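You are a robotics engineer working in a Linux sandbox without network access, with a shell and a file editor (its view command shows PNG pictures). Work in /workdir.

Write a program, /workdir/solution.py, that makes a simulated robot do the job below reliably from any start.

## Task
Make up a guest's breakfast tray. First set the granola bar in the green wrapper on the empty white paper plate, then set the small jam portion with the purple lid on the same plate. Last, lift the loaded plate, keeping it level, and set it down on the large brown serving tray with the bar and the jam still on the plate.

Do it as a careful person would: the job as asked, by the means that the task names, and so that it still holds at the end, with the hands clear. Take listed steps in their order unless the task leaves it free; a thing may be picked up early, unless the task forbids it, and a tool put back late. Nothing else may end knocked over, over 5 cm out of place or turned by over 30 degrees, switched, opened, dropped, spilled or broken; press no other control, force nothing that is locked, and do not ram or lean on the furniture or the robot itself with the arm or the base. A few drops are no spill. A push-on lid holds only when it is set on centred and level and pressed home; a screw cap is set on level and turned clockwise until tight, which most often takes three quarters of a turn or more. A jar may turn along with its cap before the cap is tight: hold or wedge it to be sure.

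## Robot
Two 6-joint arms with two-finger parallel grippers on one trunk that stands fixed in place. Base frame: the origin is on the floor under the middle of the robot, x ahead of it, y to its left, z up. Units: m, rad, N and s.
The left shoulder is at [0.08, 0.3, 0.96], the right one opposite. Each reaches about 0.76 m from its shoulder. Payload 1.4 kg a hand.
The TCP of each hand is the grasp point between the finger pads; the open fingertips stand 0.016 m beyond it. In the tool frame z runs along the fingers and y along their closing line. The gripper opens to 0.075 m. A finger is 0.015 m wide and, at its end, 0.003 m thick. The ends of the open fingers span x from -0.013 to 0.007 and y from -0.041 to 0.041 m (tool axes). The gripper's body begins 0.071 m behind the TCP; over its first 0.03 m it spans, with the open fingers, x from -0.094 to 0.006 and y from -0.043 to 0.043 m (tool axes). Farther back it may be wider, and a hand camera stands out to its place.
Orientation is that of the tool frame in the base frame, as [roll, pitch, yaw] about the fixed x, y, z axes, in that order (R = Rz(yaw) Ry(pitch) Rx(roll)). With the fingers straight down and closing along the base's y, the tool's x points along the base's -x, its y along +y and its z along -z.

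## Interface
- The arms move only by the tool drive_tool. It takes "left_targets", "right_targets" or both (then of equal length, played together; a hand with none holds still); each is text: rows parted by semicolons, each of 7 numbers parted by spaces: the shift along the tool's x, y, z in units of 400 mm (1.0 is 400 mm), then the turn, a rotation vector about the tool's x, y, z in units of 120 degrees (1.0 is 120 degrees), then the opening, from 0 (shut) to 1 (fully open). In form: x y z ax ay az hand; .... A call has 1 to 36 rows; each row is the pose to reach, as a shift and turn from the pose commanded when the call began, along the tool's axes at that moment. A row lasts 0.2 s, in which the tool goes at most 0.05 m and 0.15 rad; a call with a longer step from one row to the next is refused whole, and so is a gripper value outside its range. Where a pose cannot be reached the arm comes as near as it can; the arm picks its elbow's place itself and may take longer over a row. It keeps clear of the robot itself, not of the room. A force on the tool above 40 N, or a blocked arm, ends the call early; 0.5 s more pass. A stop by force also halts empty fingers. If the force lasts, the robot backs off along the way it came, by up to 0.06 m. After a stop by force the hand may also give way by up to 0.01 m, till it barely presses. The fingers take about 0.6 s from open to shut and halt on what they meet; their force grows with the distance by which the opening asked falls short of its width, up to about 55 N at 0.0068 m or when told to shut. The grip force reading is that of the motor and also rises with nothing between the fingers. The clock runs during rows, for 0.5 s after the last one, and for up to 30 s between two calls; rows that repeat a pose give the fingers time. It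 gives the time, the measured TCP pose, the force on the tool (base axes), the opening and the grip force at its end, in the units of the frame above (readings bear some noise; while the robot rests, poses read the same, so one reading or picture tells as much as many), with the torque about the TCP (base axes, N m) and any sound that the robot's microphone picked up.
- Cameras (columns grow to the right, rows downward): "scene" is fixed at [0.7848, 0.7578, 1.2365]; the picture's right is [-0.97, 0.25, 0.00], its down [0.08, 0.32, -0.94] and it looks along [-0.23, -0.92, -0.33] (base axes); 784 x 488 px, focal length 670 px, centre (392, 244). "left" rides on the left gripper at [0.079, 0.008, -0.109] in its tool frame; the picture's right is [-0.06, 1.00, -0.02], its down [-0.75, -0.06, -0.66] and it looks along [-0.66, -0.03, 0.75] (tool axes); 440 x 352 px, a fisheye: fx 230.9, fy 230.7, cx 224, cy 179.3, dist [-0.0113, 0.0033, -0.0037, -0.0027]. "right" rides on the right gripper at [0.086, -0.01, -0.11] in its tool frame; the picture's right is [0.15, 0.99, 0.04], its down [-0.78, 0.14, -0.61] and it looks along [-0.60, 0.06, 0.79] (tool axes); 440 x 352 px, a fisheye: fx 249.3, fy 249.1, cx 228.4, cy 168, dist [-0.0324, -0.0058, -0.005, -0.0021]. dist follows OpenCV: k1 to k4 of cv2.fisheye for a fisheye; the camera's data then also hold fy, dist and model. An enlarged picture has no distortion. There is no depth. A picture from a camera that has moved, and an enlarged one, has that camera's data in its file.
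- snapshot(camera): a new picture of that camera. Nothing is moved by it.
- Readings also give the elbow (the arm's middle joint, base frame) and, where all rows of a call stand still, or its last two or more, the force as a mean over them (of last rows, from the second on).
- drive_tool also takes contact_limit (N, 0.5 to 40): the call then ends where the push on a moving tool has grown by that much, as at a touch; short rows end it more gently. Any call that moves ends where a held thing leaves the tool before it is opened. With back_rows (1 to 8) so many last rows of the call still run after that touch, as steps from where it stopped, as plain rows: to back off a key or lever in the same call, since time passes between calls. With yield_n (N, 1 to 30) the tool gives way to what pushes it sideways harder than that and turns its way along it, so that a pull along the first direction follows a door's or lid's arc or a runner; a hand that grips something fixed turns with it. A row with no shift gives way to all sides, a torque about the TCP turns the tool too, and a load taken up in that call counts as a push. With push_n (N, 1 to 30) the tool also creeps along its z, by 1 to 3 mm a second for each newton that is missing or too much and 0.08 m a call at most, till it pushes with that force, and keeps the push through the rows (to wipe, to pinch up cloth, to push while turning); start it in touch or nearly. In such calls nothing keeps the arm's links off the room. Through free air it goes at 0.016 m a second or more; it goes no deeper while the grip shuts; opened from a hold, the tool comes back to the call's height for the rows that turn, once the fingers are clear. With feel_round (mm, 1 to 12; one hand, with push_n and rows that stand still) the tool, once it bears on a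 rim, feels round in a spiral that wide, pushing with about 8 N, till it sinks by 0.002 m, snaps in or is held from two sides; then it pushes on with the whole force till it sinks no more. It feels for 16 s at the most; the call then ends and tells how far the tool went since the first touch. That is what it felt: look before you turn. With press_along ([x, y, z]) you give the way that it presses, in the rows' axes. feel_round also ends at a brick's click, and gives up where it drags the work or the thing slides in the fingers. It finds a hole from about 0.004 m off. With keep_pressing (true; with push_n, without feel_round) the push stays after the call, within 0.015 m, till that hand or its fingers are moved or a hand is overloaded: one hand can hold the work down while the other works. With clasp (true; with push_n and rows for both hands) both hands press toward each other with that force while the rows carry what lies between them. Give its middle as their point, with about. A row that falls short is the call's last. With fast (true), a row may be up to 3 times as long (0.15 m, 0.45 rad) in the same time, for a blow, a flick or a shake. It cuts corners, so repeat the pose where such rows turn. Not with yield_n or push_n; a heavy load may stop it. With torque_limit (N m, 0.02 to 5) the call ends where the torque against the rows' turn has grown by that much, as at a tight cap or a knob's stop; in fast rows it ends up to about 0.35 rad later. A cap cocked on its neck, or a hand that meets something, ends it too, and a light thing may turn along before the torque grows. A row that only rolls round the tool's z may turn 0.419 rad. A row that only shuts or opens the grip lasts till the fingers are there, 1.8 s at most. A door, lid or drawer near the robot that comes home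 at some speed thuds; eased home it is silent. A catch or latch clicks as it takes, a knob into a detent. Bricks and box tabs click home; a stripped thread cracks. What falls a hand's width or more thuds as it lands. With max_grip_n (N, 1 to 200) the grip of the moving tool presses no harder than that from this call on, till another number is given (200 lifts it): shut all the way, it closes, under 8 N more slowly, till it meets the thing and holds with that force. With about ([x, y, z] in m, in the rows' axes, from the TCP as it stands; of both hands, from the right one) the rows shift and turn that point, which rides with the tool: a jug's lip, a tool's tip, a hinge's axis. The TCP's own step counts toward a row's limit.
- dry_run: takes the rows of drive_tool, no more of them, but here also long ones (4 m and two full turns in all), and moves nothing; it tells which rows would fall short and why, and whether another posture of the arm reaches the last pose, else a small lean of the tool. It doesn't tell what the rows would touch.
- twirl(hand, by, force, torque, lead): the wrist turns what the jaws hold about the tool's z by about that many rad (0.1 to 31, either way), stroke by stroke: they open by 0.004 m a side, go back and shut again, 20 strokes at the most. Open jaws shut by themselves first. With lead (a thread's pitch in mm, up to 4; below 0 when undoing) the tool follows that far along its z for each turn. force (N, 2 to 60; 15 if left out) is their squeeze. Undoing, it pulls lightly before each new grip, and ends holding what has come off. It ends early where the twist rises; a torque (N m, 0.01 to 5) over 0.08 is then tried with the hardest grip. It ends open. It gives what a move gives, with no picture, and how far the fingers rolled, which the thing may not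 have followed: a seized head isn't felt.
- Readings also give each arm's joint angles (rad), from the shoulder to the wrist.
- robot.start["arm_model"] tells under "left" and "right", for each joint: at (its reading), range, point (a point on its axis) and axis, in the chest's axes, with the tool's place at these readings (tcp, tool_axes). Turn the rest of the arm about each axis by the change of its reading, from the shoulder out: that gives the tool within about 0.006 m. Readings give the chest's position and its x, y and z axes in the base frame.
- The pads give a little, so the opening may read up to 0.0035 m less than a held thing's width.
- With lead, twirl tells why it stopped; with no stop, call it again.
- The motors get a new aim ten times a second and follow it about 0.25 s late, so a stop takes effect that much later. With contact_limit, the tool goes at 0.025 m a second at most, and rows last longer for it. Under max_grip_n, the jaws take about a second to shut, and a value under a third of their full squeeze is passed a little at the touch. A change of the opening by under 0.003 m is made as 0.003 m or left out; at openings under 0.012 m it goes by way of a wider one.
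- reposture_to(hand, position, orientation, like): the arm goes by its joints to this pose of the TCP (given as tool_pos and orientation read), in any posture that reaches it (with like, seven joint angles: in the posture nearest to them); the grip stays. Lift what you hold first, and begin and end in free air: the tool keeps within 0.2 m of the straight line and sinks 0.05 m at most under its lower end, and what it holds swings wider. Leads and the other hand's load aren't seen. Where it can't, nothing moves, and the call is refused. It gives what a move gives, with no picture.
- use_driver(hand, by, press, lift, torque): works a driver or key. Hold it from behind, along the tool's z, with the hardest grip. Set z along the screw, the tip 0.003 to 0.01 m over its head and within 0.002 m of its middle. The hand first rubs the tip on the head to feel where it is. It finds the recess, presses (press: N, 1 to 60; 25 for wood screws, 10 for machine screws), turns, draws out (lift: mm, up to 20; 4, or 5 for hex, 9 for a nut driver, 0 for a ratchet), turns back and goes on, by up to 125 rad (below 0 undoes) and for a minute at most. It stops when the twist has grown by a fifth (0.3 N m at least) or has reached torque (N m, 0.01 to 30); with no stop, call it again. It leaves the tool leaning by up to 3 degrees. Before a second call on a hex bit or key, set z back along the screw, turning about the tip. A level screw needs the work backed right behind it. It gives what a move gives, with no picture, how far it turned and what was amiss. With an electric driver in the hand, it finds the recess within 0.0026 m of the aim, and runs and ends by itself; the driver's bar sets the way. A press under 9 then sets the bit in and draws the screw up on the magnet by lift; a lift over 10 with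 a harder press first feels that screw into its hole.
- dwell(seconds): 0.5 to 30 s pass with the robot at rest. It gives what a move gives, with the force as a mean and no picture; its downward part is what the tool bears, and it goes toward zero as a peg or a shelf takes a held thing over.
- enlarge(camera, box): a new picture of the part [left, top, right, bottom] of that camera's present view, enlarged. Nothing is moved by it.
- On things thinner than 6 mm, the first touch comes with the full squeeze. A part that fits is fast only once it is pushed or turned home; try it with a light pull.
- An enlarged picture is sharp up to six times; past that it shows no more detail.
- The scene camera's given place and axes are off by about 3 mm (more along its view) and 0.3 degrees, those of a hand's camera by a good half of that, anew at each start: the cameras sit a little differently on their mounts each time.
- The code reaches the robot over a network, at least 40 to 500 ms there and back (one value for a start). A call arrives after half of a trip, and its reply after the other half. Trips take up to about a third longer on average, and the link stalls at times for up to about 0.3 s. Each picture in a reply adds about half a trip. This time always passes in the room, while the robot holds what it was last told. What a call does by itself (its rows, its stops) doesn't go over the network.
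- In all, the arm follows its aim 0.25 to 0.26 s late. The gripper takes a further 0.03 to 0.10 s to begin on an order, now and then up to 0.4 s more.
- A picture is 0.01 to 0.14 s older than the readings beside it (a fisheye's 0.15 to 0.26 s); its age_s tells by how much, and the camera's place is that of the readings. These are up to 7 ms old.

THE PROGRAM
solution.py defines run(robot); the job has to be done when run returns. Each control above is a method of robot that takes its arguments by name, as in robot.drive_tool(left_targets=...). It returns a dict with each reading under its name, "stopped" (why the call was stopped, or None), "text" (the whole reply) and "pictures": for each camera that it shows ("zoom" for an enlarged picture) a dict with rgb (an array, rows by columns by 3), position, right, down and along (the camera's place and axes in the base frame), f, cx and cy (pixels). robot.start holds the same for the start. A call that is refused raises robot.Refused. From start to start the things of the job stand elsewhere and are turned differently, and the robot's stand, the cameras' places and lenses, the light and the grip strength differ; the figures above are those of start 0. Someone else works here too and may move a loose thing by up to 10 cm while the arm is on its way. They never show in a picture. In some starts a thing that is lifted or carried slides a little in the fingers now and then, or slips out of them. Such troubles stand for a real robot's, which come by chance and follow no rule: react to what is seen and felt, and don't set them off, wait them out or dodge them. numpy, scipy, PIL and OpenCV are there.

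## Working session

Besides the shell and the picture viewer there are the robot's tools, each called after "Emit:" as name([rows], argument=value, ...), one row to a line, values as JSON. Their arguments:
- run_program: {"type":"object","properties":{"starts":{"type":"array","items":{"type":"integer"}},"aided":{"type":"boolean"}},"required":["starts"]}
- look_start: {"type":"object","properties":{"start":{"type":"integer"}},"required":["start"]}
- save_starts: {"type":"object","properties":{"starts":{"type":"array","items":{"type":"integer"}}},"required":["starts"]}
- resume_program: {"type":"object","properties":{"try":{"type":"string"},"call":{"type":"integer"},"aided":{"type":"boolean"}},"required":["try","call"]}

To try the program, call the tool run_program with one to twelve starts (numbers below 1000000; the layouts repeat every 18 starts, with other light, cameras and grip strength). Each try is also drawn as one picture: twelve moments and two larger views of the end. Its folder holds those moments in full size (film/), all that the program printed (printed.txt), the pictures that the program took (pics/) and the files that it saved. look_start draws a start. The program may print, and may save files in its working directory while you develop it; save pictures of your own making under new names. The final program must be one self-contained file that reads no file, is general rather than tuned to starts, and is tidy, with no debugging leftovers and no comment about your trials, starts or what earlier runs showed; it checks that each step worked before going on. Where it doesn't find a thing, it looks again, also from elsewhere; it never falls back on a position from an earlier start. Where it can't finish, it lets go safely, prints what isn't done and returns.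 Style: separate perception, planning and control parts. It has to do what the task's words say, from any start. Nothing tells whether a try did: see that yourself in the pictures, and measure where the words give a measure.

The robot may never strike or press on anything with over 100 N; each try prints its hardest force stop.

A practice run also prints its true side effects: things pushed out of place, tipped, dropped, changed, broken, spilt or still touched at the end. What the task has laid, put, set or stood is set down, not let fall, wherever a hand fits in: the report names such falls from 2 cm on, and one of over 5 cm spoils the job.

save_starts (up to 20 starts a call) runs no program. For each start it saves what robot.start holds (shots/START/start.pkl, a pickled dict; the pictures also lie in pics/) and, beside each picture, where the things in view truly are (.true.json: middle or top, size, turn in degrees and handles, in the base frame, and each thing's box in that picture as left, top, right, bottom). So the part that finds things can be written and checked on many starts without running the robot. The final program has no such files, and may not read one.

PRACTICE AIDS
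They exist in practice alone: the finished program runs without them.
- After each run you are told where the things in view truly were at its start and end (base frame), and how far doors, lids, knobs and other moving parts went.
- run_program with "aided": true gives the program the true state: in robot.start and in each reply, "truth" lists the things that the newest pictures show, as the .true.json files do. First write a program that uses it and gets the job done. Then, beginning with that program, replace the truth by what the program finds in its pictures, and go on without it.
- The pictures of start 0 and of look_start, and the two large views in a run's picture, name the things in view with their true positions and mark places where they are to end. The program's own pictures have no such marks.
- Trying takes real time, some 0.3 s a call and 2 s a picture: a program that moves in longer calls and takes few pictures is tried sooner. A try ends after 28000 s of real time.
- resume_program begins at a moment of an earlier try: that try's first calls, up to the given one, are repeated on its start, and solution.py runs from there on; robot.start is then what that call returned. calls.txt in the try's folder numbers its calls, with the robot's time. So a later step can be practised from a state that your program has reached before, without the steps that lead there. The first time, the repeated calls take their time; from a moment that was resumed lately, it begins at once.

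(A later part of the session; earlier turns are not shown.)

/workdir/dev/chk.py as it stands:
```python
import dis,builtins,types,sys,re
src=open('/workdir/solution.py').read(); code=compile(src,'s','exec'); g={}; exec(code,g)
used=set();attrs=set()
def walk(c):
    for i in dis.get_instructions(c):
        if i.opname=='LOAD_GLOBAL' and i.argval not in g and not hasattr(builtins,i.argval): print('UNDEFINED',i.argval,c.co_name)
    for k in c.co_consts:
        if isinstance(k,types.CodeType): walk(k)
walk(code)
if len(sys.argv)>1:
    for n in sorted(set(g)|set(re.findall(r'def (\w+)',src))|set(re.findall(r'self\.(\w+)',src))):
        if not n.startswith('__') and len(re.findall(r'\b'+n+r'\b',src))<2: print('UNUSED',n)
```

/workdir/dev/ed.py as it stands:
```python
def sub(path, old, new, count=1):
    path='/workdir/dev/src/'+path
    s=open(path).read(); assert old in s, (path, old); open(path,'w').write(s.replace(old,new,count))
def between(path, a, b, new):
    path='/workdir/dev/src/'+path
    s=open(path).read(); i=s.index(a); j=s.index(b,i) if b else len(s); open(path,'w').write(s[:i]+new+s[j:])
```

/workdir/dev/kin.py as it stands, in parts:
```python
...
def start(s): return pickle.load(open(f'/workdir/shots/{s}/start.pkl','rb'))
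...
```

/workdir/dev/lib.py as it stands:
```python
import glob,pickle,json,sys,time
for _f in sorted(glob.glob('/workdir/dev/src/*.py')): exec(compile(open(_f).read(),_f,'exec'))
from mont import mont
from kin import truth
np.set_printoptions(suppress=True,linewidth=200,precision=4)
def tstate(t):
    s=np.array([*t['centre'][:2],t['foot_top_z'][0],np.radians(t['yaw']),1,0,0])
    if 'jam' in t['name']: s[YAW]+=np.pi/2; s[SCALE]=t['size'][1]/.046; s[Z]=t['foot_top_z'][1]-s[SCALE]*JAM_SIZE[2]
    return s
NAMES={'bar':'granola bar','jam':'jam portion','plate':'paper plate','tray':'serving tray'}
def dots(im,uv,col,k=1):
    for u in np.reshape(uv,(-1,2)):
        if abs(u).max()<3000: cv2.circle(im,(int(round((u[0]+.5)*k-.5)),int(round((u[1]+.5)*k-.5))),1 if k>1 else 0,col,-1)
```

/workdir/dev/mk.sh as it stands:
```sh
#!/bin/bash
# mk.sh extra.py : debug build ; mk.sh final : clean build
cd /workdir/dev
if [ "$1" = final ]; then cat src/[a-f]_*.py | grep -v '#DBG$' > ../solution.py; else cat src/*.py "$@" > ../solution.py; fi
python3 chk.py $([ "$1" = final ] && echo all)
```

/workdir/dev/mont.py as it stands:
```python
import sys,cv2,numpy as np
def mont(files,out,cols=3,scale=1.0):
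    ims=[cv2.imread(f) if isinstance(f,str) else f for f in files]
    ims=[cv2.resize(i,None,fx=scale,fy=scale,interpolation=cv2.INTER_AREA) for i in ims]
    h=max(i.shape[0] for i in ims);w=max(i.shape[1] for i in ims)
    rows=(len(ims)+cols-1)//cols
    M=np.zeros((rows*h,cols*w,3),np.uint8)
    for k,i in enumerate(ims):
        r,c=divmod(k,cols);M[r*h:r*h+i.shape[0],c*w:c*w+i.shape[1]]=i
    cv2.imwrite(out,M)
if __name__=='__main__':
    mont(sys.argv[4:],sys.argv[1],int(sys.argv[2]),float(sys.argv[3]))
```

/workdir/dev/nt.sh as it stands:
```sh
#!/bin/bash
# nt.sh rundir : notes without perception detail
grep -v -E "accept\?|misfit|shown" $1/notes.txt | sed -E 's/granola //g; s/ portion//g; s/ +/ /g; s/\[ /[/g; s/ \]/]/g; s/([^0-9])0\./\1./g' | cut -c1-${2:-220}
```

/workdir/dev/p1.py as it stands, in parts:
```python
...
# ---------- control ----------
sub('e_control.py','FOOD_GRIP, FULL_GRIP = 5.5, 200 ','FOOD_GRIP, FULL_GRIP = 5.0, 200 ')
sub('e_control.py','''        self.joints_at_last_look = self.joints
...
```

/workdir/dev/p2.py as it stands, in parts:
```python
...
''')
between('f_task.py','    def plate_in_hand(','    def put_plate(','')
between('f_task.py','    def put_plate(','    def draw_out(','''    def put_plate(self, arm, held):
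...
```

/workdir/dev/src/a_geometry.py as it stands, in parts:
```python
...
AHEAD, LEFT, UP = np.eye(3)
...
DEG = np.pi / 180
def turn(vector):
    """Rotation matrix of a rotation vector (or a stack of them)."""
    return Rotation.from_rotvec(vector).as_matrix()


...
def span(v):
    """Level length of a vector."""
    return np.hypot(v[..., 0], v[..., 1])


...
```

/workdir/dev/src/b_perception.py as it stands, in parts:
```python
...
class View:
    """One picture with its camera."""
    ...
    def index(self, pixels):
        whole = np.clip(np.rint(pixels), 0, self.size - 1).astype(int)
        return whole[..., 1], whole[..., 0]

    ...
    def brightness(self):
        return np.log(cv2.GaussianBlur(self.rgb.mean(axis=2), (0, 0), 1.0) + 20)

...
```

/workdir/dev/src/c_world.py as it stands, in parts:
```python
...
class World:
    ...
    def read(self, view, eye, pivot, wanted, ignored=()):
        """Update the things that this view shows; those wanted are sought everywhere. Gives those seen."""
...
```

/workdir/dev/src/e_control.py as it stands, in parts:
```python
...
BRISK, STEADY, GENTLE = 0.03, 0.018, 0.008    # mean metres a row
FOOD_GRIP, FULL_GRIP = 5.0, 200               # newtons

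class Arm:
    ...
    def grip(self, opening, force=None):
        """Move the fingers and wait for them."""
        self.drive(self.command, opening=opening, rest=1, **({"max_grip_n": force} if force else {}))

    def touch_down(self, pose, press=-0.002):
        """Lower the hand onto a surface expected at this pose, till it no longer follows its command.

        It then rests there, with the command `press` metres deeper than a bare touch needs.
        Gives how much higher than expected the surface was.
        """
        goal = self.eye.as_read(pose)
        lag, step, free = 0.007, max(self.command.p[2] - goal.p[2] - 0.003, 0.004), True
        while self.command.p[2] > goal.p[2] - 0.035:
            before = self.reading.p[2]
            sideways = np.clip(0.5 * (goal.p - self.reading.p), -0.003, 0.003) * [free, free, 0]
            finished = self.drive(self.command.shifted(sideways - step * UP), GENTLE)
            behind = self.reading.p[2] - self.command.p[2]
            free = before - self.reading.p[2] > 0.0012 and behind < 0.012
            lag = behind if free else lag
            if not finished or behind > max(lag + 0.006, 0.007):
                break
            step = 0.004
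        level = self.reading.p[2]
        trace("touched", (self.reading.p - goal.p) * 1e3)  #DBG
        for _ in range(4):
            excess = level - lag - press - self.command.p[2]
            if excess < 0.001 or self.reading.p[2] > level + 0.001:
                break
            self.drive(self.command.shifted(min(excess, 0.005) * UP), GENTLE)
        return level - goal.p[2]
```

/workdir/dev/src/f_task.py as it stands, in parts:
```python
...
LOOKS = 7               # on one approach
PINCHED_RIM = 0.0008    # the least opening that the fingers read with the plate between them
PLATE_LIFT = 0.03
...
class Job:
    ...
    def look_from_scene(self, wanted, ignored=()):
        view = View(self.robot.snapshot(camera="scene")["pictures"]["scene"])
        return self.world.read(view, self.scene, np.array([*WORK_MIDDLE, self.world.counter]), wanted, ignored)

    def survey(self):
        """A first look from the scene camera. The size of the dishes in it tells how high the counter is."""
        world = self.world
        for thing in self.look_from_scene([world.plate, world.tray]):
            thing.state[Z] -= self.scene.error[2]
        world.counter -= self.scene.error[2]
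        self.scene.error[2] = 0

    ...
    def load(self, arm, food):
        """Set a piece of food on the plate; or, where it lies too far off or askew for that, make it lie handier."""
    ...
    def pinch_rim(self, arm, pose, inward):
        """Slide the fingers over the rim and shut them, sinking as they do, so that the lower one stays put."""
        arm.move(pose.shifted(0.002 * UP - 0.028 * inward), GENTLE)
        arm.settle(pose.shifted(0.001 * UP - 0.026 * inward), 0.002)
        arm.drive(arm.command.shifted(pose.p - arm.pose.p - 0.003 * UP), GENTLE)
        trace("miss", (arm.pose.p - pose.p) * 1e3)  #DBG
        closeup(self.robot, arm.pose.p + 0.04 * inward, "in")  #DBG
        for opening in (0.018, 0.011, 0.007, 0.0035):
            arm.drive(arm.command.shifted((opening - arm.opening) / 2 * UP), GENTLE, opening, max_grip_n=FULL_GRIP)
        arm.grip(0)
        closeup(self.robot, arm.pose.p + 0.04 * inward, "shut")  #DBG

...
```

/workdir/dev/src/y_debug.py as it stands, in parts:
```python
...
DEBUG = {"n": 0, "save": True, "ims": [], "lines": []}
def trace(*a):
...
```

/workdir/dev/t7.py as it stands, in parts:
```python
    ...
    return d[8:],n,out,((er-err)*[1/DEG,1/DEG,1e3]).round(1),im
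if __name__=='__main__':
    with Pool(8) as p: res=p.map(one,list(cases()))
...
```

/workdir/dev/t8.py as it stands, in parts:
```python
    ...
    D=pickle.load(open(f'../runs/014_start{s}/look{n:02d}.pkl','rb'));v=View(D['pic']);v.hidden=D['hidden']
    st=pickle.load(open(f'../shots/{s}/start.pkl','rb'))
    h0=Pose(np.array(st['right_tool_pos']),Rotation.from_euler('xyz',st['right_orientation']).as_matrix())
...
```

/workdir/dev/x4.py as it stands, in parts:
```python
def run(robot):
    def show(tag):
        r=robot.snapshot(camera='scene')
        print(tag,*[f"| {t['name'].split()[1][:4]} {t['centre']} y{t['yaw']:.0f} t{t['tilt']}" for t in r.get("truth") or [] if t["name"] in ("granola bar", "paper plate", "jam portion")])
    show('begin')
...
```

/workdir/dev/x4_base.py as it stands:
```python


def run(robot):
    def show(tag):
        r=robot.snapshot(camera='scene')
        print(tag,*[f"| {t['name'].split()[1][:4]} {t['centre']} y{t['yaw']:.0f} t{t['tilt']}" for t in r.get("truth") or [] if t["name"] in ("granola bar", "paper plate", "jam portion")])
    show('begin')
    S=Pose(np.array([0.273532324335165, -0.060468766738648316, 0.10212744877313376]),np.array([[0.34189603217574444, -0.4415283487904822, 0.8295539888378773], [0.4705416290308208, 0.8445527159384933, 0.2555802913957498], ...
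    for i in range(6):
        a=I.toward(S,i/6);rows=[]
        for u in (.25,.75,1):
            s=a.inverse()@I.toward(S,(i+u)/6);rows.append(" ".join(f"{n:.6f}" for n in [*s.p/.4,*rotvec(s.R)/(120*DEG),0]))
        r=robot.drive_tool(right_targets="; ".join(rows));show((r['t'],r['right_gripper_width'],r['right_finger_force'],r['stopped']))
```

Emit:
resume_program(try="016_start28", call=115, aided=true)

```text
start 28: the program ran to its end; ended at 168 s after 13 calls; force stops 0; side effects: bench plate is still touched; picture: runs/019_start28/film.png
truly, at the start (base frame, m): granola bar middle [0.523, 0.32, 0.869], turned 95.0 degrees; paper plate middle [0.532, 0.009, 0.87], turned 1.0 degrees; jam portion middle [0.524, 0.189, 0.868], turned -114.0 degrees; serving tray middle [0.692, -0.327, 0.87], turned 78.0 degrees; upper cutlery drawer middle [0.671, -0.501, 0.652], slid to 0.0 (shut 0.0, open 0.42)
truly, at the end (base frame, m): granola bar middle [0.703, -0.388, 0.907], turned 27.0 degrees; paper plate middle [0.702, -0.322, 0.896], turned -69.0 degrees; jam portion middle [0.681, -0.344, 0.899], turned 176.0 degrees; serving tray middle [0.692, -0.327, 0.87], turned 78.0 degrees; plastic cup middle [0.762, 0.443, 0.906], turned 40.0 degrees; upper cutlery drawer middle [0.671, -0.501, 0.652], slid to 0.0 (shut 0.0, open 0.42); plastic spoon middle [0.982, -0.009, 0.864], turned 92.0 degrees
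truly, parts that move: upper cutlery drawer slides from 0 (shut) to 420 (open) mm: 0 at the start, 0 to 0 on the way, 0 at the end
begin | bar [0.537, 0.03, 0.896] y157 t2 | plat [0.526, 0.005, 0.892] y2 t2 | port [0.514, -0.027, 0.897] y-104 t2
(158.8, 0.0018, 29.8, None) | bar [0.622, -0.08, 0.913] y86 t15 | plat [0.567, -0.047, 0.899] y-11 t3 | port [0.575, -0.076, 0.903] y-126 t3
(160.4, 0.0018, 29.0, None) | bar [0.65, -0.146, 0.913] y74 t17 | plat [0.602, -0.103, 0.9] y-22 t2 | port [0.604, -0.133, 0.904] y-138 t2
(162.3, 0.0018, 29.4, None) | bar [0.671, -0.211, 0.911] y62 t17 | plat [0.632, -0.159, 0.897] y-34 t3 | port [0.628, -0.188, 0.901] y-149 t3
(164.2, 0.0018, 29.2, None) | bar [0.686, -0.273, 0.91] y50 t17 | plat [0.659, -0.214, 0.898] y-46 t3 | port [0.649, -0.242, 0.901] y-161 t3
(165.9, 0.0018, 28.9, None) | bar [0.697, -0.332, 0.909] y39 t18 | plat [0.682, -0.268, 0.897] y-57 t4 | port [0.666, -0.294, 0.9] y-173 t4
(167.6, 0.0018, 29.2, None) | bar [0.703, -0.388, 0.907] y27 t18 | plat [0.702, -0.322, 0.896] y-69 t4 | port [0.681, -0.344, 0.899] y176 t4
```

```bash
cd /workdir/dev; sed -n 100,110p ../runs/016_start28/calls.txt | tr '\n' ';'; echo; ./nt.sh ../runs/016_start28 | awk '/== plate/{n++} n==1' | sed -n 9,19p | cut -c1-150; python3 - <<'EOF'
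s=open('x4_base.py').read()
s=s.replace("    show('begin')\n","""    O,KW,LIFT=0.0005,{},.042
    Rr=Rotation.from_euler('xyz',robot.start['right_orientation']).as_matrix()
    def go(dz,n):
        r=robot.drive_tool(right_targets='; '.join(' '.join(f'{x:.6f}' for x in [*(Rr.T@UP*dz*(k+1)/n/.4),0,0,0,O/.075]) for k in range(n)),**KW);show((r['t'],r['right_gripper_width'],r['right_finger_force'],r['stopped']))
    show('begin');go(0,2);go(LIFT*.7,4);go(LIFT*.3,2)
""").replace("(120*DEG),0]","(120*DEG),O/.075]").replace('"; ".join(rows))','"; ".join(rows),**KW)').replace("range(6)","range(4)")
open('x5.py','w').write(s)
EOF
./mk.sh x5.py
```

```text
100 140.8 s snapshot;101 142.6 s drive_tool;102 143.5 s drive_tool;103 145.1 s drive_tool;104 145.3 s enlarge;105 146.9 s drive_tool;106 147.8 s drive_tool;107 149.2 s drive_tool;108 150.7 s drive_tool;109 152.0 s drive_tool;110 152.3 s enlarge;
rim .3626 yaw/roll [17.9613 -90.] [.088 .1445 .0351]
r t 142.6 true [.4034 -.0365 .901] lag [-5.8 -1.2 -2.3] F [-1.8 -2.5 -1.] elb 2.403 2.39 w .0262 0
r t 143.5 true [.41 -.0349 .9019] lag [-5.7 -1.1 -2.5] F [-2.7 -3.3 -1.1] elb 2.388 2.38 w .0262 .1
r t 145.1 true [.4351 -.0264 .8984] lag [-6.4 -.8 -2.5] F [-2.8 -2.6 1.6] elb 2.295 2.28 w .0262 0
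miss [-.7062 .3053 -2.9205]
TRUTH 08in | bar [.545, .034, .875] y157 t0 | plat [.532, .009, .87] y1 t0 | port [.52, -.023, .874] y-106 t0 | tray [.692, -.327, .87] y78 t0
r t 146.9 true [.4351 -.0261 .8948] lag [-6.4 -.5 -2.1] F [-2.4 -1.7 2.2] elb 2.295 2.29 w .0182 0
r t 147.8 true [.4365 -.0266 .8931] lag [-5. -1. -.3] F [-2.2 -1. 1.6] elb 2.297 2.29 w .0112 0
r t 149.2 true [.4368 -.0256 .8916] lag [-4.7 . .2] F [-1. -1.1 2.7] elb 2.297 2.29 w .0063 0
r t 150.7 true [.4377 -.0249 .892] lag [-3.8 .7 2.4] F [-1.4 -.5 1.9] elb 2.295 2.29 w .0046 0
r t 152 true [.438 -.024 .8921] lag [-3.5 1.6 2.5] F [-.6 .9 1.7] elb 2.297 2.29 w .0014 52
```

Emit:
resume_program(try="016_start28", call=108, aided=true)

```text
start 28: the program ran to its end; ended at 163 s after 15 calls; force stops 0; side effects: bar tipped; bench plate is still touched; picture: runs/020_start28/film.png
truly, at the start (base frame, m): granola bar middle [0.523, 0.32, 0.869], turned 95.0 degrees; paper plate middle [0.532, 0.009, 0.87], turned 1.0 degrees; jam portion middle [0.524, 0.189, 0.868], turned -114.0 degrees; serving tray middle [0.692, -0.327, 0.87], turned 78.0 degrees; upper cutlery drawer middle [0.671, -0.501, 0.652], slid to 0.0 (shut 0.0, open 0.42)
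truly, at the end (base frame, m): granola bar middle [0.595, 0.174, 0.879], turned 84.0 degrees; paper plate middle [0.659, -0.215, 0.907], turned -45.0 degrees; jam portion middle [0.653, -0.242, 0.911], turned -136.0 degrees; serving tray middle [0.692, -0.327, 0.87], turned 78.0 degrees; plastic cup middle [0.762, 0.443, 0.906], turned 40.0 degrees; upper cutlery drawer middle [0.671, -0.501, 0.652], slid to 0.0 (shut 0.0, open 0.42)
truly, parts that move: upper cutlery drawer slides from 0 (shut) to 420 (open) mm: 0 at the start, 0 to 0 on the way, 0 at the end; crockery cupboard door turns from 0 (shut) to 100 (open) degrees: 0 at the start, 0 to 0 on the way, 0 at the end
begin | bar [0.544, 0.034, 0.875] y157 t0 | plat [0.532, 0.009, 0.87] y1 t0 | port [0.52, -0.023, 0.874] y-106 t0
(152.4, 0.0014, 52.1, None) | bar [0.543, 0.036, 0.877] y158 t1 | plat [0.532, 0.011, 0.872] y2 t1 | port [0.52, -0.021, 0.875] y-104 t1
(154.3, 0.0014, 51.7, None) | bar [0.538, 0.031, 0.881] y158 t3 | plat [0.528, 0.006, 0.877] y2 t3 | port [0.516, -0.026, 0.883] y-104 t3
(155.8, 0.0014, 51.8, None) | bar [0.539, 0.032, 0.892] y158 t3 | plat [0.528, 0.006, 0.889] y2 t3 | port [0.516, -0.025, 0.894] y-104 t3
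(157.4, 0.0066, 1.6, None) | bar [0.595, -0.027, 0.956] y97 t89 | plat [0.567, -0.047, 0.902] y-10 t2 | port [0.552, -0.068, 0.925] y-106 t67
(159.1, 0.0014, 52.3, None) | bar [0.595, 0.174, 0.879] y84 t90 | plat [0.603, -0.104, 0.907] y-22 t1 | port [0.607, -0.13, 0.911] y-113 t1
(160.8, 0.0014, 52.0, None) | bar [0.595, 0.174, 0.879] y84 t90 | plat [0.633, -0.159, 0.907] y-33 t0 | port [0.633, -0.186, 0.911] y-124 t0
(162.7, 0.0014, 52.3, None) | bar [0.595, 0.174, 0.879] y84 t90 | plat [0.659, -0.215, 0.907] y-45 t1 | port [0.653, -0.242, 0.911] y-136 t1
```

```bash
cd /workdir/dev; sed -i 's/O,KW,LIFT=.*/O,KW,LIFT=0.0,dict(max_grip_n=6),.042/; s/range(4):$/range(2):/' x5.py; ./mk.sh x5.py
```

```text
(no output)
```

Emit:
resume_program(try="016_start28", call=108, aided=true)

```text
start 28: the program ran to its end; ended at 160 s after 11 calls; force stops 0; side effects: bench plate is still touched; picture: runs/021_start28/film.png
truly, at the start (base frame, m): granola bar middle [0.523, 0.32, 0.869], turned 95.0 degrees; paper plate middle [0.532, 0.009, 0.87], turned 1.0 degrees; jam portion middle [0.524, 0.189, 0.868], turned -114.0 degrees; serving tray middle [0.692, -0.327, 0.87], turned 78.0 degrees; upper cutlery drawer middle [0.671, -0.501, 0.652], slid to 0.0 (shut 0.0, open 0.42)
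truly, at the end (base frame, m): granola bar middle [0.62, -0.083, 0.908], turned 136.0 degrees; paper plate middle [0.601, -0.102, 0.903], turned -20.0 degrees; jam portion middle [0.578, -0.127, 0.908], turned -126.0 degrees; serving tray middle [0.692, -0.327, 0.87], turned 78.0 degrees; plastic cup middle [0.762, 0.443, 0.906], turned 40.0 degrees
truly, parts that move: upper cutlery drawer slides from 0 (shut) to 420 (open) mm: 0 at the start, 0 to 0 on the way, 0 at the end
begin | bar [0.544, 0.034, 0.875] y157 t0 | plat [0.532, 0.009, 0.87] y1 t0 | port [0.52, -0.023, 0.874] y-106 t0
(152.9, 0.0021, 8.4, None) | bar [0.543, 0.036, 0.877] y158 t1 | plat [0.532, 0.01, 0.871] y2 t1 | port [0.52, -0.021, 0.875] y-104 t1
(154.8, 0.0021, 8.0, None) | bar [0.538, 0.031, 0.879] y158 t3 | plat [0.527, 0.005, 0.875] y2 t3 | port [0.515, -0.026, 0.881] y-104 t3
(156.2, 0.0021, 8.1, None) | bar [0.539, 0.032, 0.891] y158 t3 | plat [0.528, 0.007, 0.888] y2 t3 | port [0.516, -0.025, 0.893] y-104 t3
(157.9, 0.0021, 8.2, None) | bar [0.581, -0.023, 0.906] y147 t2 | plat [0.566, -0.046, 0.902] y-9 t2 | port [0.548, -0.074, 0.907] y-115 t2
(159.6, 0.0021, 8.6, None) | bar [0.62, -0.083, 0.908] y136 t1 | plat [0.601, -0.102, 0.903] y-20 t1 | port [0.578, -0.127, 0.908] y-126 t1
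```

```bash
cd /workdir/dev; sed -i 's/O,KW,LIFT=.*/O,KW,LIFT=0.0016,{},.042/' x5.py; ./mk.sh x5.py
```

```text
(no output)
```

Emit:
resume_program(try="016_start28", call=108, aided=true)

```text
start 28: the program ran to its end; ended at 159 s after 11 calls; force stops 0; side effects: bench plate is still touched; picture: runs/022_start28/film.png
truly, at the start (base frame, m): granola bar middle [0.523, 0.32, 0.869], turned 95.0 degrees; paper plate middle [0.532, 0.009, 0.87], turned 1.0 degrees; jam portion middle [0.524, 0.189, 0.868], turned -114.0 degrees; serving tray middle [0.692, -0.327, 0.87], turned 78.0 degrees; upper cutlery drawer middle [0.671, -0.501, 0.652], slid to 0.0 (shut 0.0, open 0.42)
truly, at the end (base frame, m): granola bar middle [0.621, -0.084, 0.91], turned 134.0 degrees; paper plate middle [0.601, -0.103, 0.905], turned -21.0 degrees; jam portion middle [0.577, -0.128, 0.91], turned -128.0 degrees; serving tray middle [0.692, -0.327, 0.87], turned 78.0 degrees; plastic cup middle [0.762, 0.443, 0.906], turned 40.0 degrees
truly, parts that move: upper cutlery drawer slides from 0 (shut) to 420 (open) mm: 0 at the start, 0 to 0 on the way, 0 at the end
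begin | bar [0.544, 0.034, 0.875] y157 t0 | plat [0.532, 0.009, 0.87] y1 t0 | port [0.52, -0.023, 0.874] y-106 t0
(152.2, 0.0098, 0.0, None) | bar [0.543, 0.034, 0.877] y156 t2 | plat [0.532, 0.009, 0.872] y1 t2 | port [0.519, -0.023, 0.875] y-106 t2
(154.0, 0.0014, 51.9, None) | bar [0.539, 0.03, 0.881] y157 t3 | plat [0.528, 0.005, 0.878] y1 t3 | port [0.515, -0.027, 0.883] y-106 t3
(155.5, 0.0014, 52.1, None) | bar [0.539, 0.03, 0.892] y157 t3 | plat [0.528, 0.005, 0.889] y1 t3 | port [0.516, -0.027, 0.894] y-105 t3
(157.2, 0.0014, 51.5, None) | bar [0.581, -0.025, 0.906] y146 t1 | plat [0.565, -0.047, 0.902] y-9 t1 | port [0.547, -0.076, 0.907] y-116 t1
(158.8, 0.0014, 51.6, None) | bar [0.62, -0.084, 0.909] y134 t1 | plat [0.6, -0.102, 0.905] y-21 t1 | port [0.577, -0.127, 0.909] y-128 t1
```

```bash
cd /workdir/dev; sed -i 's/O,KW,LIFT=.*/O,KW,LIFT=0.0,dict(max_grip_n=6),.042/; s/range(2):$/range(6):/' x5.py; python3 - <<'EOF'
s=open('x5.py').read()
i=s.index("        print(tag,");j=s.index("\n",i)
s=s[:i]+"""        T={t['name']:t for t in r['truth']};P=T['paper plate'];Q=turn(-P['yaw']*DEG*UP)
        print(tag,P['centre'],P['tilt'],*[(Q@(np.array(T[n]['centre'])-P['centre'])*1e3).round() for n in ('granola bar','jam portion')])"""+s[j:]
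open('x5.py','w').write(s)
EOF
./mk.sh x5.py
```

```text
(no output)
```

Emit:
resume_program(try="016_start28", call=108, aided=true)

```text
start 28: the program ran to its end; ended at 167 s after 19 calls; force stops 0; side effects: bench plate is still touched; picture: runs/023_start28/film.png
truly, at the start (base frame, m): granola bar middle [0.523, 0.32, 0.869], turned 95.0 degrees; paper plate middle [0.532, 0.009, 0.87], turned 1.0 degrees; jam portion middle [0.524, 0.189, 0.868], turned -114.0 degrees; serving tray middle [0.692, -0.327, 0.87], turned 78.0 degrees; upper cutlery drawer middle [0.671, -0.501, 0.652], slid to 0.0 (shut 0.0, open 0.42)
truly, at the end (base frame, m): granola bar middle [0.734, -0.332, 0.9], turned 87.0 degrees; paper plate middle [0.706, -0.327, 0.897], turned -69.0 degrees; jam portion middle [0.673, -0.328, 0.902], turned -175.0 degrees; serving tray middle [0.692, -0.327, 0.87], turned 78.0 degrees; plastic cup middle [0.762, 0.443, 0.906], turned 40.0 degrees; upper cutlery drawer middle [0.671, -0.501, 0.652], slid to 0.0 (shut 0.0, open 0.42); plastic spoon middle [0.982, -0.009, 0.864], turned 92.0 degrees
truly, parts that move: upper cutlery drawer slides from 0 (shut) to 420 (open) mm: 0 at the start, 0 to 0 on the way, 0 at the end
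begin [0.532, 0.009, 0.87] 0 [12. 25.  5.] [-13. -32.   4.]
(152.9, 0.0021, 8.4, None) [0.532, 0.01, 0.871] 1 [12. 26.  6.] [-13. -31.   4.]
(154.8, 0.0021, 8.0, None) [0.527, 0.005, 0.875] 3 [12. 26.  4.] [-13. -31.   6.]
(156.2, 0.0021, 8.1, None) [0.528, 0.007, 0.888] 3 [12. 25.  3.] [-13. -32.   5.]
(157.9, 0.0021, 7.9, None) [0.571, -0.048, 0.899] 3 [14. 26.  3.] [-12. -31.   5.]
(159.8, 0.0021, 7.5, None) [0.605, -0.106, 0.9] 2 [14. 26.  4.] [-11. -30.   5.]
(161.5, 0.0021, 7.5, None) [0.636, -0.162, 0.898] 2 [13. 26.  4.] [-12. -31.   6.]
(163.2, 0.0021, 7.8, None) [0.662, -0.218, 0.899] 2 [13. 25.  4.] [-12. -30.   5.]
(164.9, 0.0021, 8.1, None) [0.685, -0.272, 0.899] 3 [14. 25.  4.] [-11. -31.   5.]
(166.6, 0.0021, 7.9, None) [0.706, -0.327, 0.897] 4 [15. 24.  3.] [-11. -31.   5.]
```

```bash
cd /workdir/dev; python3 - <<'EOF'
from lib import *
ims=[]
for n in (15,16):
    D=pickle.load(open(f'../runs/016_start23/look{n}.pkl','rb'));rgb=D['pic']['rgb'].astype(float)
    for c in range(3): ims.append(cv2.cvtColor(np.clip((rgb[...,c]-215)*6.3,0,255).astype(np.uint8),cv2.COLOR_GRAY2BGR))
mont(ims,'m1.png',3,.9)
import os
out=[]
for d in sorted(glob.glob('../runs/01[456]_*')):
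    for side in ('scene','left','right'):
        fs=[f for f in sorted(glob.glob(d+'/look*.pkl'))]
        for f in fs:
            D=pickle.load(open(f,'rb'))
            if D['before']['eye'][0]==side:
                rgb=D['pic']['rgb'];m=rgb.min(2)
                out.append((round(float((m>248).sum()/max((m>170).sum(),1)),2),d[8:],side));break
print(sorted(out)[::-1][:12],len(out))
EOF
```

```text
[(0.42, '016_start23', 'scene'), (0.38, '016_start23', 'right'), (0.32, '015_start15', 'left'), (0.32, '014_start0', 'scene'), (0.25, '014_start0', 'right'), (0.2, '015_start15', 'scene'), (0.17, '014_start0', 'left'), (0.11, '016_start19', 'scene'), (0.11, '015_start12', 'left'), (0.1, '015_start9', 'scene'), (0.1, '015_start16', 'scene'), (0.08, '015_start14', 'scene')] 81
```

View /workdir/dev/m1.png

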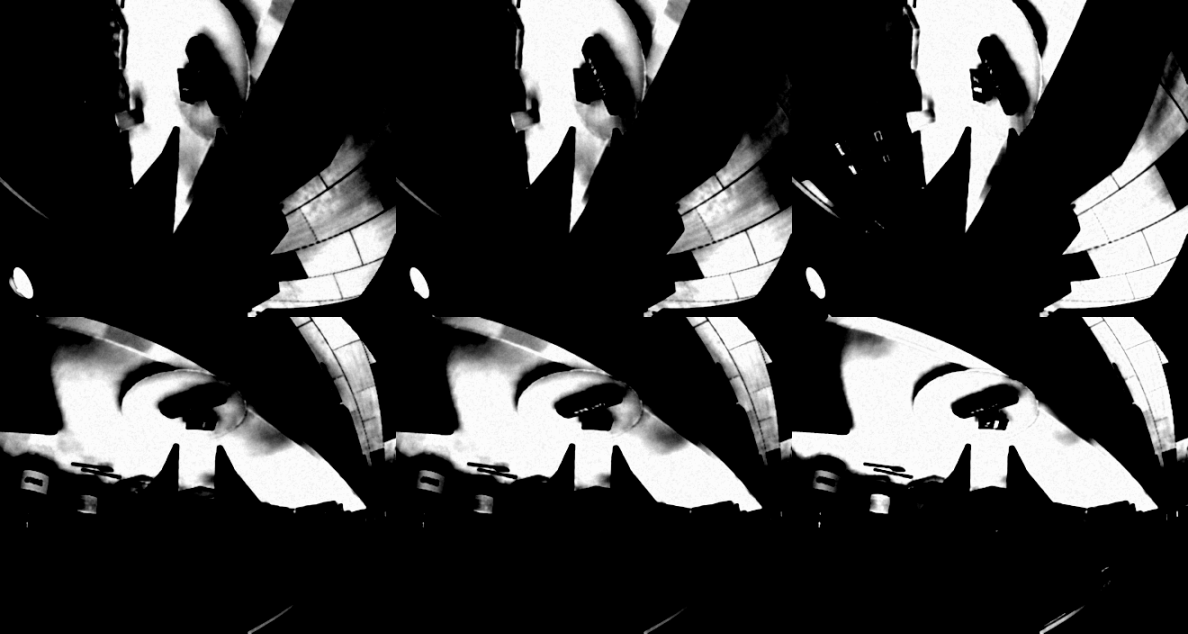

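Emit:
save_starts(starts=[36,37,38,39,40,41,42,43,44,45,46,47,48,49,50,51,52,53,54,55])

```text
shots/36: start.pkl, pics/000_scene.true.json, pics/000_right.true.json, pics/000_left.true.json
shots/37: start.pkl, pics/000_scene.true.json, pics/000_right.true.json, pics/000_left.true.json
shots/38: start.pkl, pics/000_scene.true.json, pics/000_right.true.json, pics/000_left.true.json
shots/39: start.pkl, pics/000_scene.true.json, pics/000_right.true.json, pics/000_left.true.json
shots/40: start.pkl, pics/000_scene.true.json, pics/000_right.true.json, pics/000_left.true.json
shots/41: start.pkl, pics/000_scene.true.json, pics/000_right.true.json, pics/000_left.true.json
shots/42: start.pkl, pics/000_scene.true.json, pics/000_right.true.json, pics/000_left.true.json
shots/43: start.pkl, pics/000_scene.true.json, pics/000_right.true.json, pics/000_left.true.json
shots/44: start.pkl, pics/000_scene.true.json, pics/000_right.true.json, pics/000_left.true.json
shots/45: start.pkl, pics/000_scene.true.json, pics/000_right.true.json, pics/000_left.true.json
shots/46: start.pkl, pics/000_scene.true.json, pics/000_right.true.json, pics/000_left.true.json
shots/47: start.pkl, pics/000_scene.true.json, pics/000_right.true.json, pics/000_left.true.json
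shots/48: start.pkl, pics/000_scene.true.json, pics/000_right.true.json, pics/000_left.true.json
shots/49: start.pkl, pics/000_scene.true.json, pics/000_right.true.json, pics/000_left.true.json
shots/50: start.pkl, pics/000_scene.true.json, pics/000_right.true.json, pics/000_left.true.json
shots/51: start.pkl, pics/000_scene.true.json, pics/000_right.true.json, pics/000_left.true.json
shots/52: start.pkl, pics/000_scene.true.json, pics/000_right.true.json, pics/000_left.true.json
shots/53: start.pkl, pics/000_scene.true.json, pics/000_right.true.json, pics/000_left.true.json
shots/54: start.pkl, pics/000_scene.true.json, pics/000_right.true.json, pics/000_left.true.json
shots/55: start.pkl, pics/000_scene.true.json, pics/000_right.true.json, pics/000_left.true.json
```

Emit:
save_starts(starts=[56,57,58,59,60,61,62,63,64,65,66,67,68,69,70,71,72,73,74,75])

```text
shots/56: start.pkl, pics/000_scene.true.json, pics/000_right.true.json, pics/000_left.true.json
shots/57: start.pkl, pics/000_scene.true.json, pics/000_right.true.json, pics/000_left.true.json
shots/58: start.pkl, pics/000_scene.true.json, pics/000_right.true.json, pics/000_left.true.json
shots/59: start.pkl, pics/000_scene.true.json, pics/000_right.true.json, pics/000_left.true.json
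shots/60: start.pkl, pics/000_scene.true.json, pics/000_right.true.json, pics/000_left.true.json
shots/61: start.pkl, pics/000_scene.true.json, pics/000_right.true.json, pics/000_left.true.json
shots/62: start.pkl, pics/000_scene.true.json, pics/000_right.true.json, pics/000_left.true.json
shots/63: start.pkl, pics/000_scene.true.json, pics/000_right.true.json, pics/000_left.true.json
shots/64: start.pkl, pics/000_scene.true.json, pics/000_right.true.json, pics/000_left.true.json
shots/65: start.pkl, pics/000_scene.true.json, pics/000_right.true.json, pics/000_left.true.json
shots/66: start.pkl, pics/000_scene.true.json, pics/000_right.true.json, pics/000_left.true.json
shots/67: start.pkl, pics/000_scene.true.json, pics/000_right.true.json, pics/000_left.true.json
shots/68: start.pkl, pics/000_scene.true.json, pics/000_right.true.json, pics/000_left.true.json
shots/69: start.pkl, pics/000_scene.true.json, pics/000_right.true.json, pics/000_left.true.json
shots/70: start.pkl, pics/000_scene.true.json, pics/000_right.true.json, pics/000_left.true.json
shots/71: start.pkl, pics/000_scene.true.json, pics/000_right.true.json, pics/000_left.true.json
shots/72: start.pkl, pics/000_scene.true.json, pics/000_right.true.json, pics/000_left.true.json
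shots/73: start.pkl, pics/000_scene.true.json, pics/000_right.true.json, pics/000_left.true.json
shots/74: start.pkl, pics/000_scene.true.json, pics/000_right.true.json, pics/000_left.true.json
shots/75: start.pkl, pics/000_scene.true.json, pics/000_right.true.json, pics/000_left.true.json
```

Emit:
save_starts(starts=[76,77,78,79,80,81,82,83,84,85,86,87,88,89,90,91,92,93,94,95])

```text
shots/76: start.pkl, pics/000_scene.true.json, pics/000_right.true.json, pics/000_left.true.json
shots/77: start.pkl, pics/000_scene.true.json, pics/000_right.true.json, pics/000_left.true.json
shots/78: start.pkl, pics/000_scene.true.json, pics/000_right.true.json, pics/000_left.true.json
shots/79: start.pkl, pics/000_scene.true.json, pics/000_right.true.json, pics/000_left.true.json
shots/80: start.pkl, pics/000_scene.true.json, pics/000_right.true.json, pics/000_left.true.json
shots/81: start.pkl, pics/000_scene.true.json, pics/000_right.true.json, pics/000_left.true.json
shots/82: start.pkl, pics/000_scene.true.json, pics/000_right.true.json, pics/000_left.true.json
shots/83: start.pkl, pics/000_scene.true.json, pics/000_right.true.json, pics/000_left.true.json
shots/84: start.pkl, pics/000_scene.true.json, pics/000_right.true.json, pics/000_left.true.json
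shots/85: start.pkl, pics/000_scene.true.json, pics/000_right.true.json, pics/000_left.true.json
shots/86: start.pkl, pics/000_scene.true.json, pics/000_right.true.json, pics/000_left.true.json
shots/87: start.pkl, pics/000_scene.true.json, pics/000_right.true.json, pics/000_left.true.json
shots/88: start.pkl, pics/000_scene.true.json, pics/000_right.true.json, pics/000_left.true.json
shots/89: start.pkl, pics/000_scene.true.json, pics/000_right.true.json, pics/000_left.true.json
shots/90: start.pkl, pics/000_scene.true.json, pics/000_right.true.json, pics/000_left.true.json
shots/91: start.pkl, pics/000_scene.true.json, pics/000_right.true.json, pics/000_left.true.json
shots/92: start.pkl, pics/000_scene.true.json, pics/000_right.true.json, pics/000_left.true.json
shots/93: start.pkl, pics/000_scene.true.json, pics/000_right.true.json, pics/000_left.true.json
shots/94: start.pkl, pics/000_scene.true.json, pics/000_right.true.json, pics/000_left.true.json
shots/95: start.pkl, pics/000_scene.true.json, pics/000_right.true.json, pics/000_left.true.json
```

Emit:
save_starts(starts=[96,97,98,99,100,101,102,103,104,105,106,107,108,109,110,111,112,113,114,115])

```text
shots/96: start.pkl, pics/000_scene.true.json, pics/000_right.true.json, pics/000_left.true.json
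shots/97: start.pkl, pics/000_scene.true.json, pics/000_right.true.json, pics/000_left.true.json
shots/98: start.pkl, pics/000_scene.true.json, pics/000_right.true.json, pics/000_left.true.json
shots/99: start.pkl, pics/000_scene.true.json, pics/000_right.true.json, pics/000_left.true.json
shots/100: start.pkl, pics/000_scene.true.json, pics/000_right.true.json, pics/000_left.true.json
shots/101: start.pkl, pics/000_scene.true.json, pics/000_right.true.json, pics/000_left.true.json
shots/102: start.pkl, pics/000_scene.true.json, pics/000_right.true.json, pics/000_left.true.json
shots/103: start.pkl, pics/000_scene.true.json, pics/000_right.true.json, pics/000_left.true.json
shots/104: start.pkl, pics/000_scene.true.json, pics/000_right.true.json, pics/000_left.true.json
shots/105: start.pkl, pics/000_scene.true.json, pics/000_right.true.json, pics/000_left.true.json
shots/106: start.pkl, pics/000_scene.true.json, pics/000_right.true.json, pics/000_left.true.json
shots/107: start.pkl, pics/000_scene.true.json, pics/000_right.true.json, pics/000_left.true.json
shots/108: start.pkl, pics/000_scene.true.json, pics/000_right.true.json, pics/000_left.true.json
shots/109: start.pkl, pics/000_scene.true.json, pics/000_right.true.json, pics/000_left.true.json
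shots/110: start.pkl, pics/000_scene.true.json, pics/000_right.true.json, pics/000_left.true.json
shots/111: start.pkl, pics/000_scene.true.json, pics/000_right.true.json, pics/000_left.true.json
shots/112: start.pkl, pics/000_scene.true.json, pics/000_right.true.json, pics/000_left.true.json
shots/113: start.pkl, pics/000_scene.true.json, pics/000_right.true.json, pics/000_left.true.json
shots/114: start.pkl, pics/000_scene.true.json, pics/000_right.true.json, pics/000_left.true.json
shots/115: start.pkl, pics/000_scene.true.json, pics/000_right.true.json, pics/000_left.true.json
```

```bash
cd /workdir/dev; cat > t9.py <<'EOF'
# survey on all saved starts
import os; os.environ['OMP_NUM_THREADS']=os.environ['OPENBLAS_NUM_THREADS']='1'
from lib import *
from multiprocessing import Pool
DEBUG['save']=False; cv2.setNumThreads(1)
class R:
    def __init__(s,n): s.start=pickle.load(open(f'../shots/{n}/start.pkl','rb'))
    def snapshot(s,camera): return s.start
def one(n):
    r=R(n);j=Job(r);DEBUG['lines'].clear();j.survey();w=j.world
    T=json.load(open(f'../shots/{n}/pics/000_scene.true.json'));T=T['things'] if isinstance(T,dict) and 'things' in T else T
    T={t['name']:t for t in T}
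    m=r.start['pictures']['scene']['rgb'].min(2)
    e={k:(None if getattr(w,k).state is None else int(1e3*span(getattr(w,k).place-T[v]['centre']))) if v in T else '-' for k,v in NAMES.items()}
    tr=[l.split()[4] for l in DEBUG['lines'] if l.startswith('plate shown')]
    dz=int(1e3*(w.counter-T['serving tray']['foot_top_z'][0]))
    return n,round(float((m>248).sum()/max((m>170).sum(),1)),2),int(np.percentile(m,85)),e,tr,dz,[T[v]['tilt'] for v in NAMES.values() if v in T]
if __name__=='__main__':
    ns=[int(a) for a in sys.argv[1:]] or sorted(int(d) for d in os.listdir('../shots'))
    with Pool(2) as p: res=p.map(one,ns)
    for r in res:
        if any(v is None or v!='-' and v>25 for v in r[3].values()) or abs(r[5])>14 or max(r[6])>3: print(r)
    print('bright',[(r[0],r[1],r[4][0]) for r in sorted(res,key=lambda r:-r[1])[:14]])
    print('dark',[(r[0],r[2],r[4][0]) for r in sorted(res,key=lambda r:r[2])[:8]])
    print('low trace',[(r[0],r[4][0]) for r in sorted(res,key=lambda r:float(r[4][0]))[:10]])
EOF
time python3 t9.py
```

```text
(1, 0.02, 204, {'bar': 21, 'jam': 22, 'plate': 22, 'tray': 28}, ['0.8077'], 15, [0, 0, 0, 0])
(8, 0.0, 162, {'bar': 1, 'jam': 0, 'plate': 3, 'tray': 26}, ['0.8381'], -3, [0, 0, 0, 0])
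(10, 0.06, 204, {'bar': 20, 'jam': 22, 'plate': 21, 'tray': 28}, ['0.8071'], 6, [0, 0, 0, 0])
(14, 0.08, 227, {'bar': 9, 'jam': 14, 'plate': 12, 'tray': 18}, ['0.7445'], 15, [0, 0, 0, 0])
(22, 0.0, 160, {'bar': 12, 'jam': 16, 'plate': 12, 'tray': 18}, ['0.6836'], 15, [0, 0, 0, 0])
(28, 0.01, 208, {'bar': 19, 'jam': 19, 'plate': 15, 'tray': 18}, ['0.65'], 16, [0, 0, 0, 0])
(31, 0.07, 207, {'bar': 22, 'jam': 25, 'plate': 21, 'tray': 27}, ['0.8434'], 11, [0, 0, 0, 0])
(33, 0.0, 168, {'bar': 7, 'jam': None, 'plate': 8, 'tray': 22}, ['0.8807'], 3, [0, 0, 0, 0])
(39, 0.19, 199, {'bar': 12, 'jam': 12, 'plate': 21, 'tray': 47}, ['0.7406'], 18, [0, 0, 0, 0])
(40, 0.09, 197, {'bar': 1, 'jam': None, 'plate': 1, 'tray': 6}, ['0.7101'], -1, [0, 0, 0, 0])
(51, 0.0, 169, {'bar': 8, 'jam': 8, 'plate': 10, 'tray': 28}, ['0.8384'], 2, [0, 0, 0, 0])
(58, 0.0, 188, {'bar': 2, 'jam': None, 'plate': 0, 'tray': 9}, ['0.7281'], 0, [0, 0, 0, 0])
(62, 0.5, 254, {'bar': 15, 'jam': None, 'plate': 15, 'tray': 32}, ['0.5608'], -11, [0, 0, 0, 0])
(63, 0.11, 194, {'bar': 5, 'jam': 6, 'plate': 10, 'tray': 31}, ['0.8021'], 10, [0, 0, 0, 0])
(66, 0.0, 198, {'bar': 4, 'jam': None, 'plate': 8, 'tray': 27}, ['0.7667'], 7, [0, 0, 0, 0])
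(68, 0.13, 226, {'bar': 18, 'jam': 26, 'plate': 23, 'tray': 30}, ['0.8014'], 12, [0, 0, 0, 0])
(71, 0.0, 186, {'bar': 9, 'jam': None, 'plate': 8, 'tray': 16}, ['0.7335'], -5, [0, 0, 0, 0])
(73, 0.07, 204, {'bar': 46, 'jam': 47, 'plate': 43, 'tray': 26}, ['0.6668'], -17, [0, 0, 0, 0])
(75, 0.0, 154, {'bar': 0, 'jam': None, 'plate': 4, 'tray': 23}, ['0.7876'], 4, [0, 0, 0, 0])
(77, 0.0, 195, {'bar': 3, 'jam': None, 'plate': 12, 'tray': 23}, ['0.7275'], -2, [0, 0, 0, 0])
(79, 0.01, 191, {'bar': 21, 'jam': 23, 'plate': 24, 'tray': 30}, ['0.8457'], 7, [0, 0, 0, 0])
(84, 0.0, 209, {'bar': 4, 'jam': 7, 'plate': 8, 'tray': 36}, ['0.6728'], 3, [0, 0, 0, 0])
(99, 0.01, 182, {'bar': 7, 'jam': None, 'plate': 13, 'tray': 25}, ['0.8682'], 7, [0, 0, 0, 0])
(102, 0.02, 190, {'bar': 5, 'jam': None, 'plate': 9, 'tray': 31}, ['0.7309'], 3, [0, 0, 0, 0])
(108, 0.19, 202, {'bar': 26, 'jam': 28, 'plate': 26, 'tray': 37}, ['0.7294'], 10, [0, 0, 0, 0])
(113, 0.04, 194, {'bar': 3, 'jam': None, 'plate': 3, 'tray': 21}, ['0.7116'], -4, [0, 0, 0, 0])
bright [(62, 0.5, '0.5608'), (23, 0.42, '0.5242'), (0, 0.32, '0.6717'), (24, 0.23, '0.6835'), (86, 0.23, '0.7231'), (15, 0.2, '0.6358'), (114, 0.2, '0.6689'), (39, 0.19, '0.7406'), (108, 0.19, '0.7294'), (111, 0.16, '0.7392'), (36, 0.15, '0.878'), (96, 0.14, '0.5595'), (68, 0.13, '0.8014'), (70, 0.13, '0.7904')]
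dark [(30, 151, '0.7506'), (75, 154, '0.7876'), (80, 154, '0.9027'), (89, 158, '0.7983'), (60, 159, '0.8622'), (22, 160, '0.6836'), (72, 160, '0.8681'), (13, 161, '0.9027')]
low trace [(23, '0.5242'), (96, '0.5595'), (62, '0.5608'), (3, '0.6202'), (16, '0.6281'), (15, '0.6358'), (59, '0.6359'), (12, '0.6371'), (28, '0.65'), (82, '0.6633')]
real	2m49.683s
user	4m26.397s
sys	0m52.601s
```

```bash
cd /workdir/dev; python3 - <<'EOF'
from lib import *
out=[]
for d in sorted(glob.glob('../runs/01[456]_*')):
    for side in ('left','right'):
        for f in sorted(glob.glob(d+'/look*.pkl')):
            D=pickle.load(open(f,'rb'))
            if D['before']['eye'][0]==side:
                v=View(D['pic']);g=np.hypot(*np.gradient(v.brightness()));m=v.rgb.min(2);b=(m>np.percentile(m,80))&(m<247)
                out.append(f"{d[16:]}{side[0]}:{np.percentile(g[b],30)*1e3:.1f}");break
print(*out)
EOF
python3 - <<'EOF'
from ed import *
sub('e_control.py','FOOD_GRIP, FULL_GRIP = 5.0, 200               # newtons','FOOD_GRIP, PLATE_GRIP = 5.0, 7.0              # newtons; a hard pinch would flick a plate that slides')
sub('f_task.py','max_grip_n=FULL_GRIP)\n        arm.grip(0)','max_grip_n=PLATE_GRIP)\n        arm.grip(0, PLATE_GRIP)')
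sub('f_task.py','PINCHED_RIM = 0.0008','PINCHED_RIM = 0.0012')
EOF
cat > x6.py <<'EOF'


_run = run
def run(robot):
    _run(robot)
    for side in ('left','right'):
        for _ in range(2):
            r=robot.drive_tool(**{side+'_targets':'0 0 0 0 0 0 0; 0 0 0 0 0 0 0'},max_grip_n=7)
            trace('EMPTY',r[side+'_gripper_width'],r[side+'_finger_force'])
EOF
./mk.sh x6.py
```

```text
t0l:1.6 t0r:2.7 t3l:1.7 t3r:3.8 t4l:1.8 t4r:3.7 t6l:2.7 t6r:3.3 t7l:2.1 t7r:3.9 t8l:2.4 t8r:3.2 t10l:2.1 t10r:3.4 t11l:3.6 t11r:3.8 t12l:1.7 t12r:2.9 t13l:2.1 t13r:4.0 t14l:2.3 t14r:3.2 t15l:2.3 t15r:3.5 t16l:2.2 t16r:4.6 t17l:2.9 t17r:2.8 t9l:2.2 t9r:3.1 t19l:1.7 t19r:3.5 t20l:3.6 t20r:3.3 t23l:2.3 t23r:3.0 t27l:2.4 t27r:2.9 t28l:2.0 t28r:3.3 t29l:2.9 t29r:4.1 t30l:2.6 t30r:2.4 t31l:2.7 t31r:5.3 t32l:2.3 t32r:2.7 t33l:3.0 t33r:3.8 t34l:2.7 t34r:4.2 t35l:1.7 t35r:2.7
```

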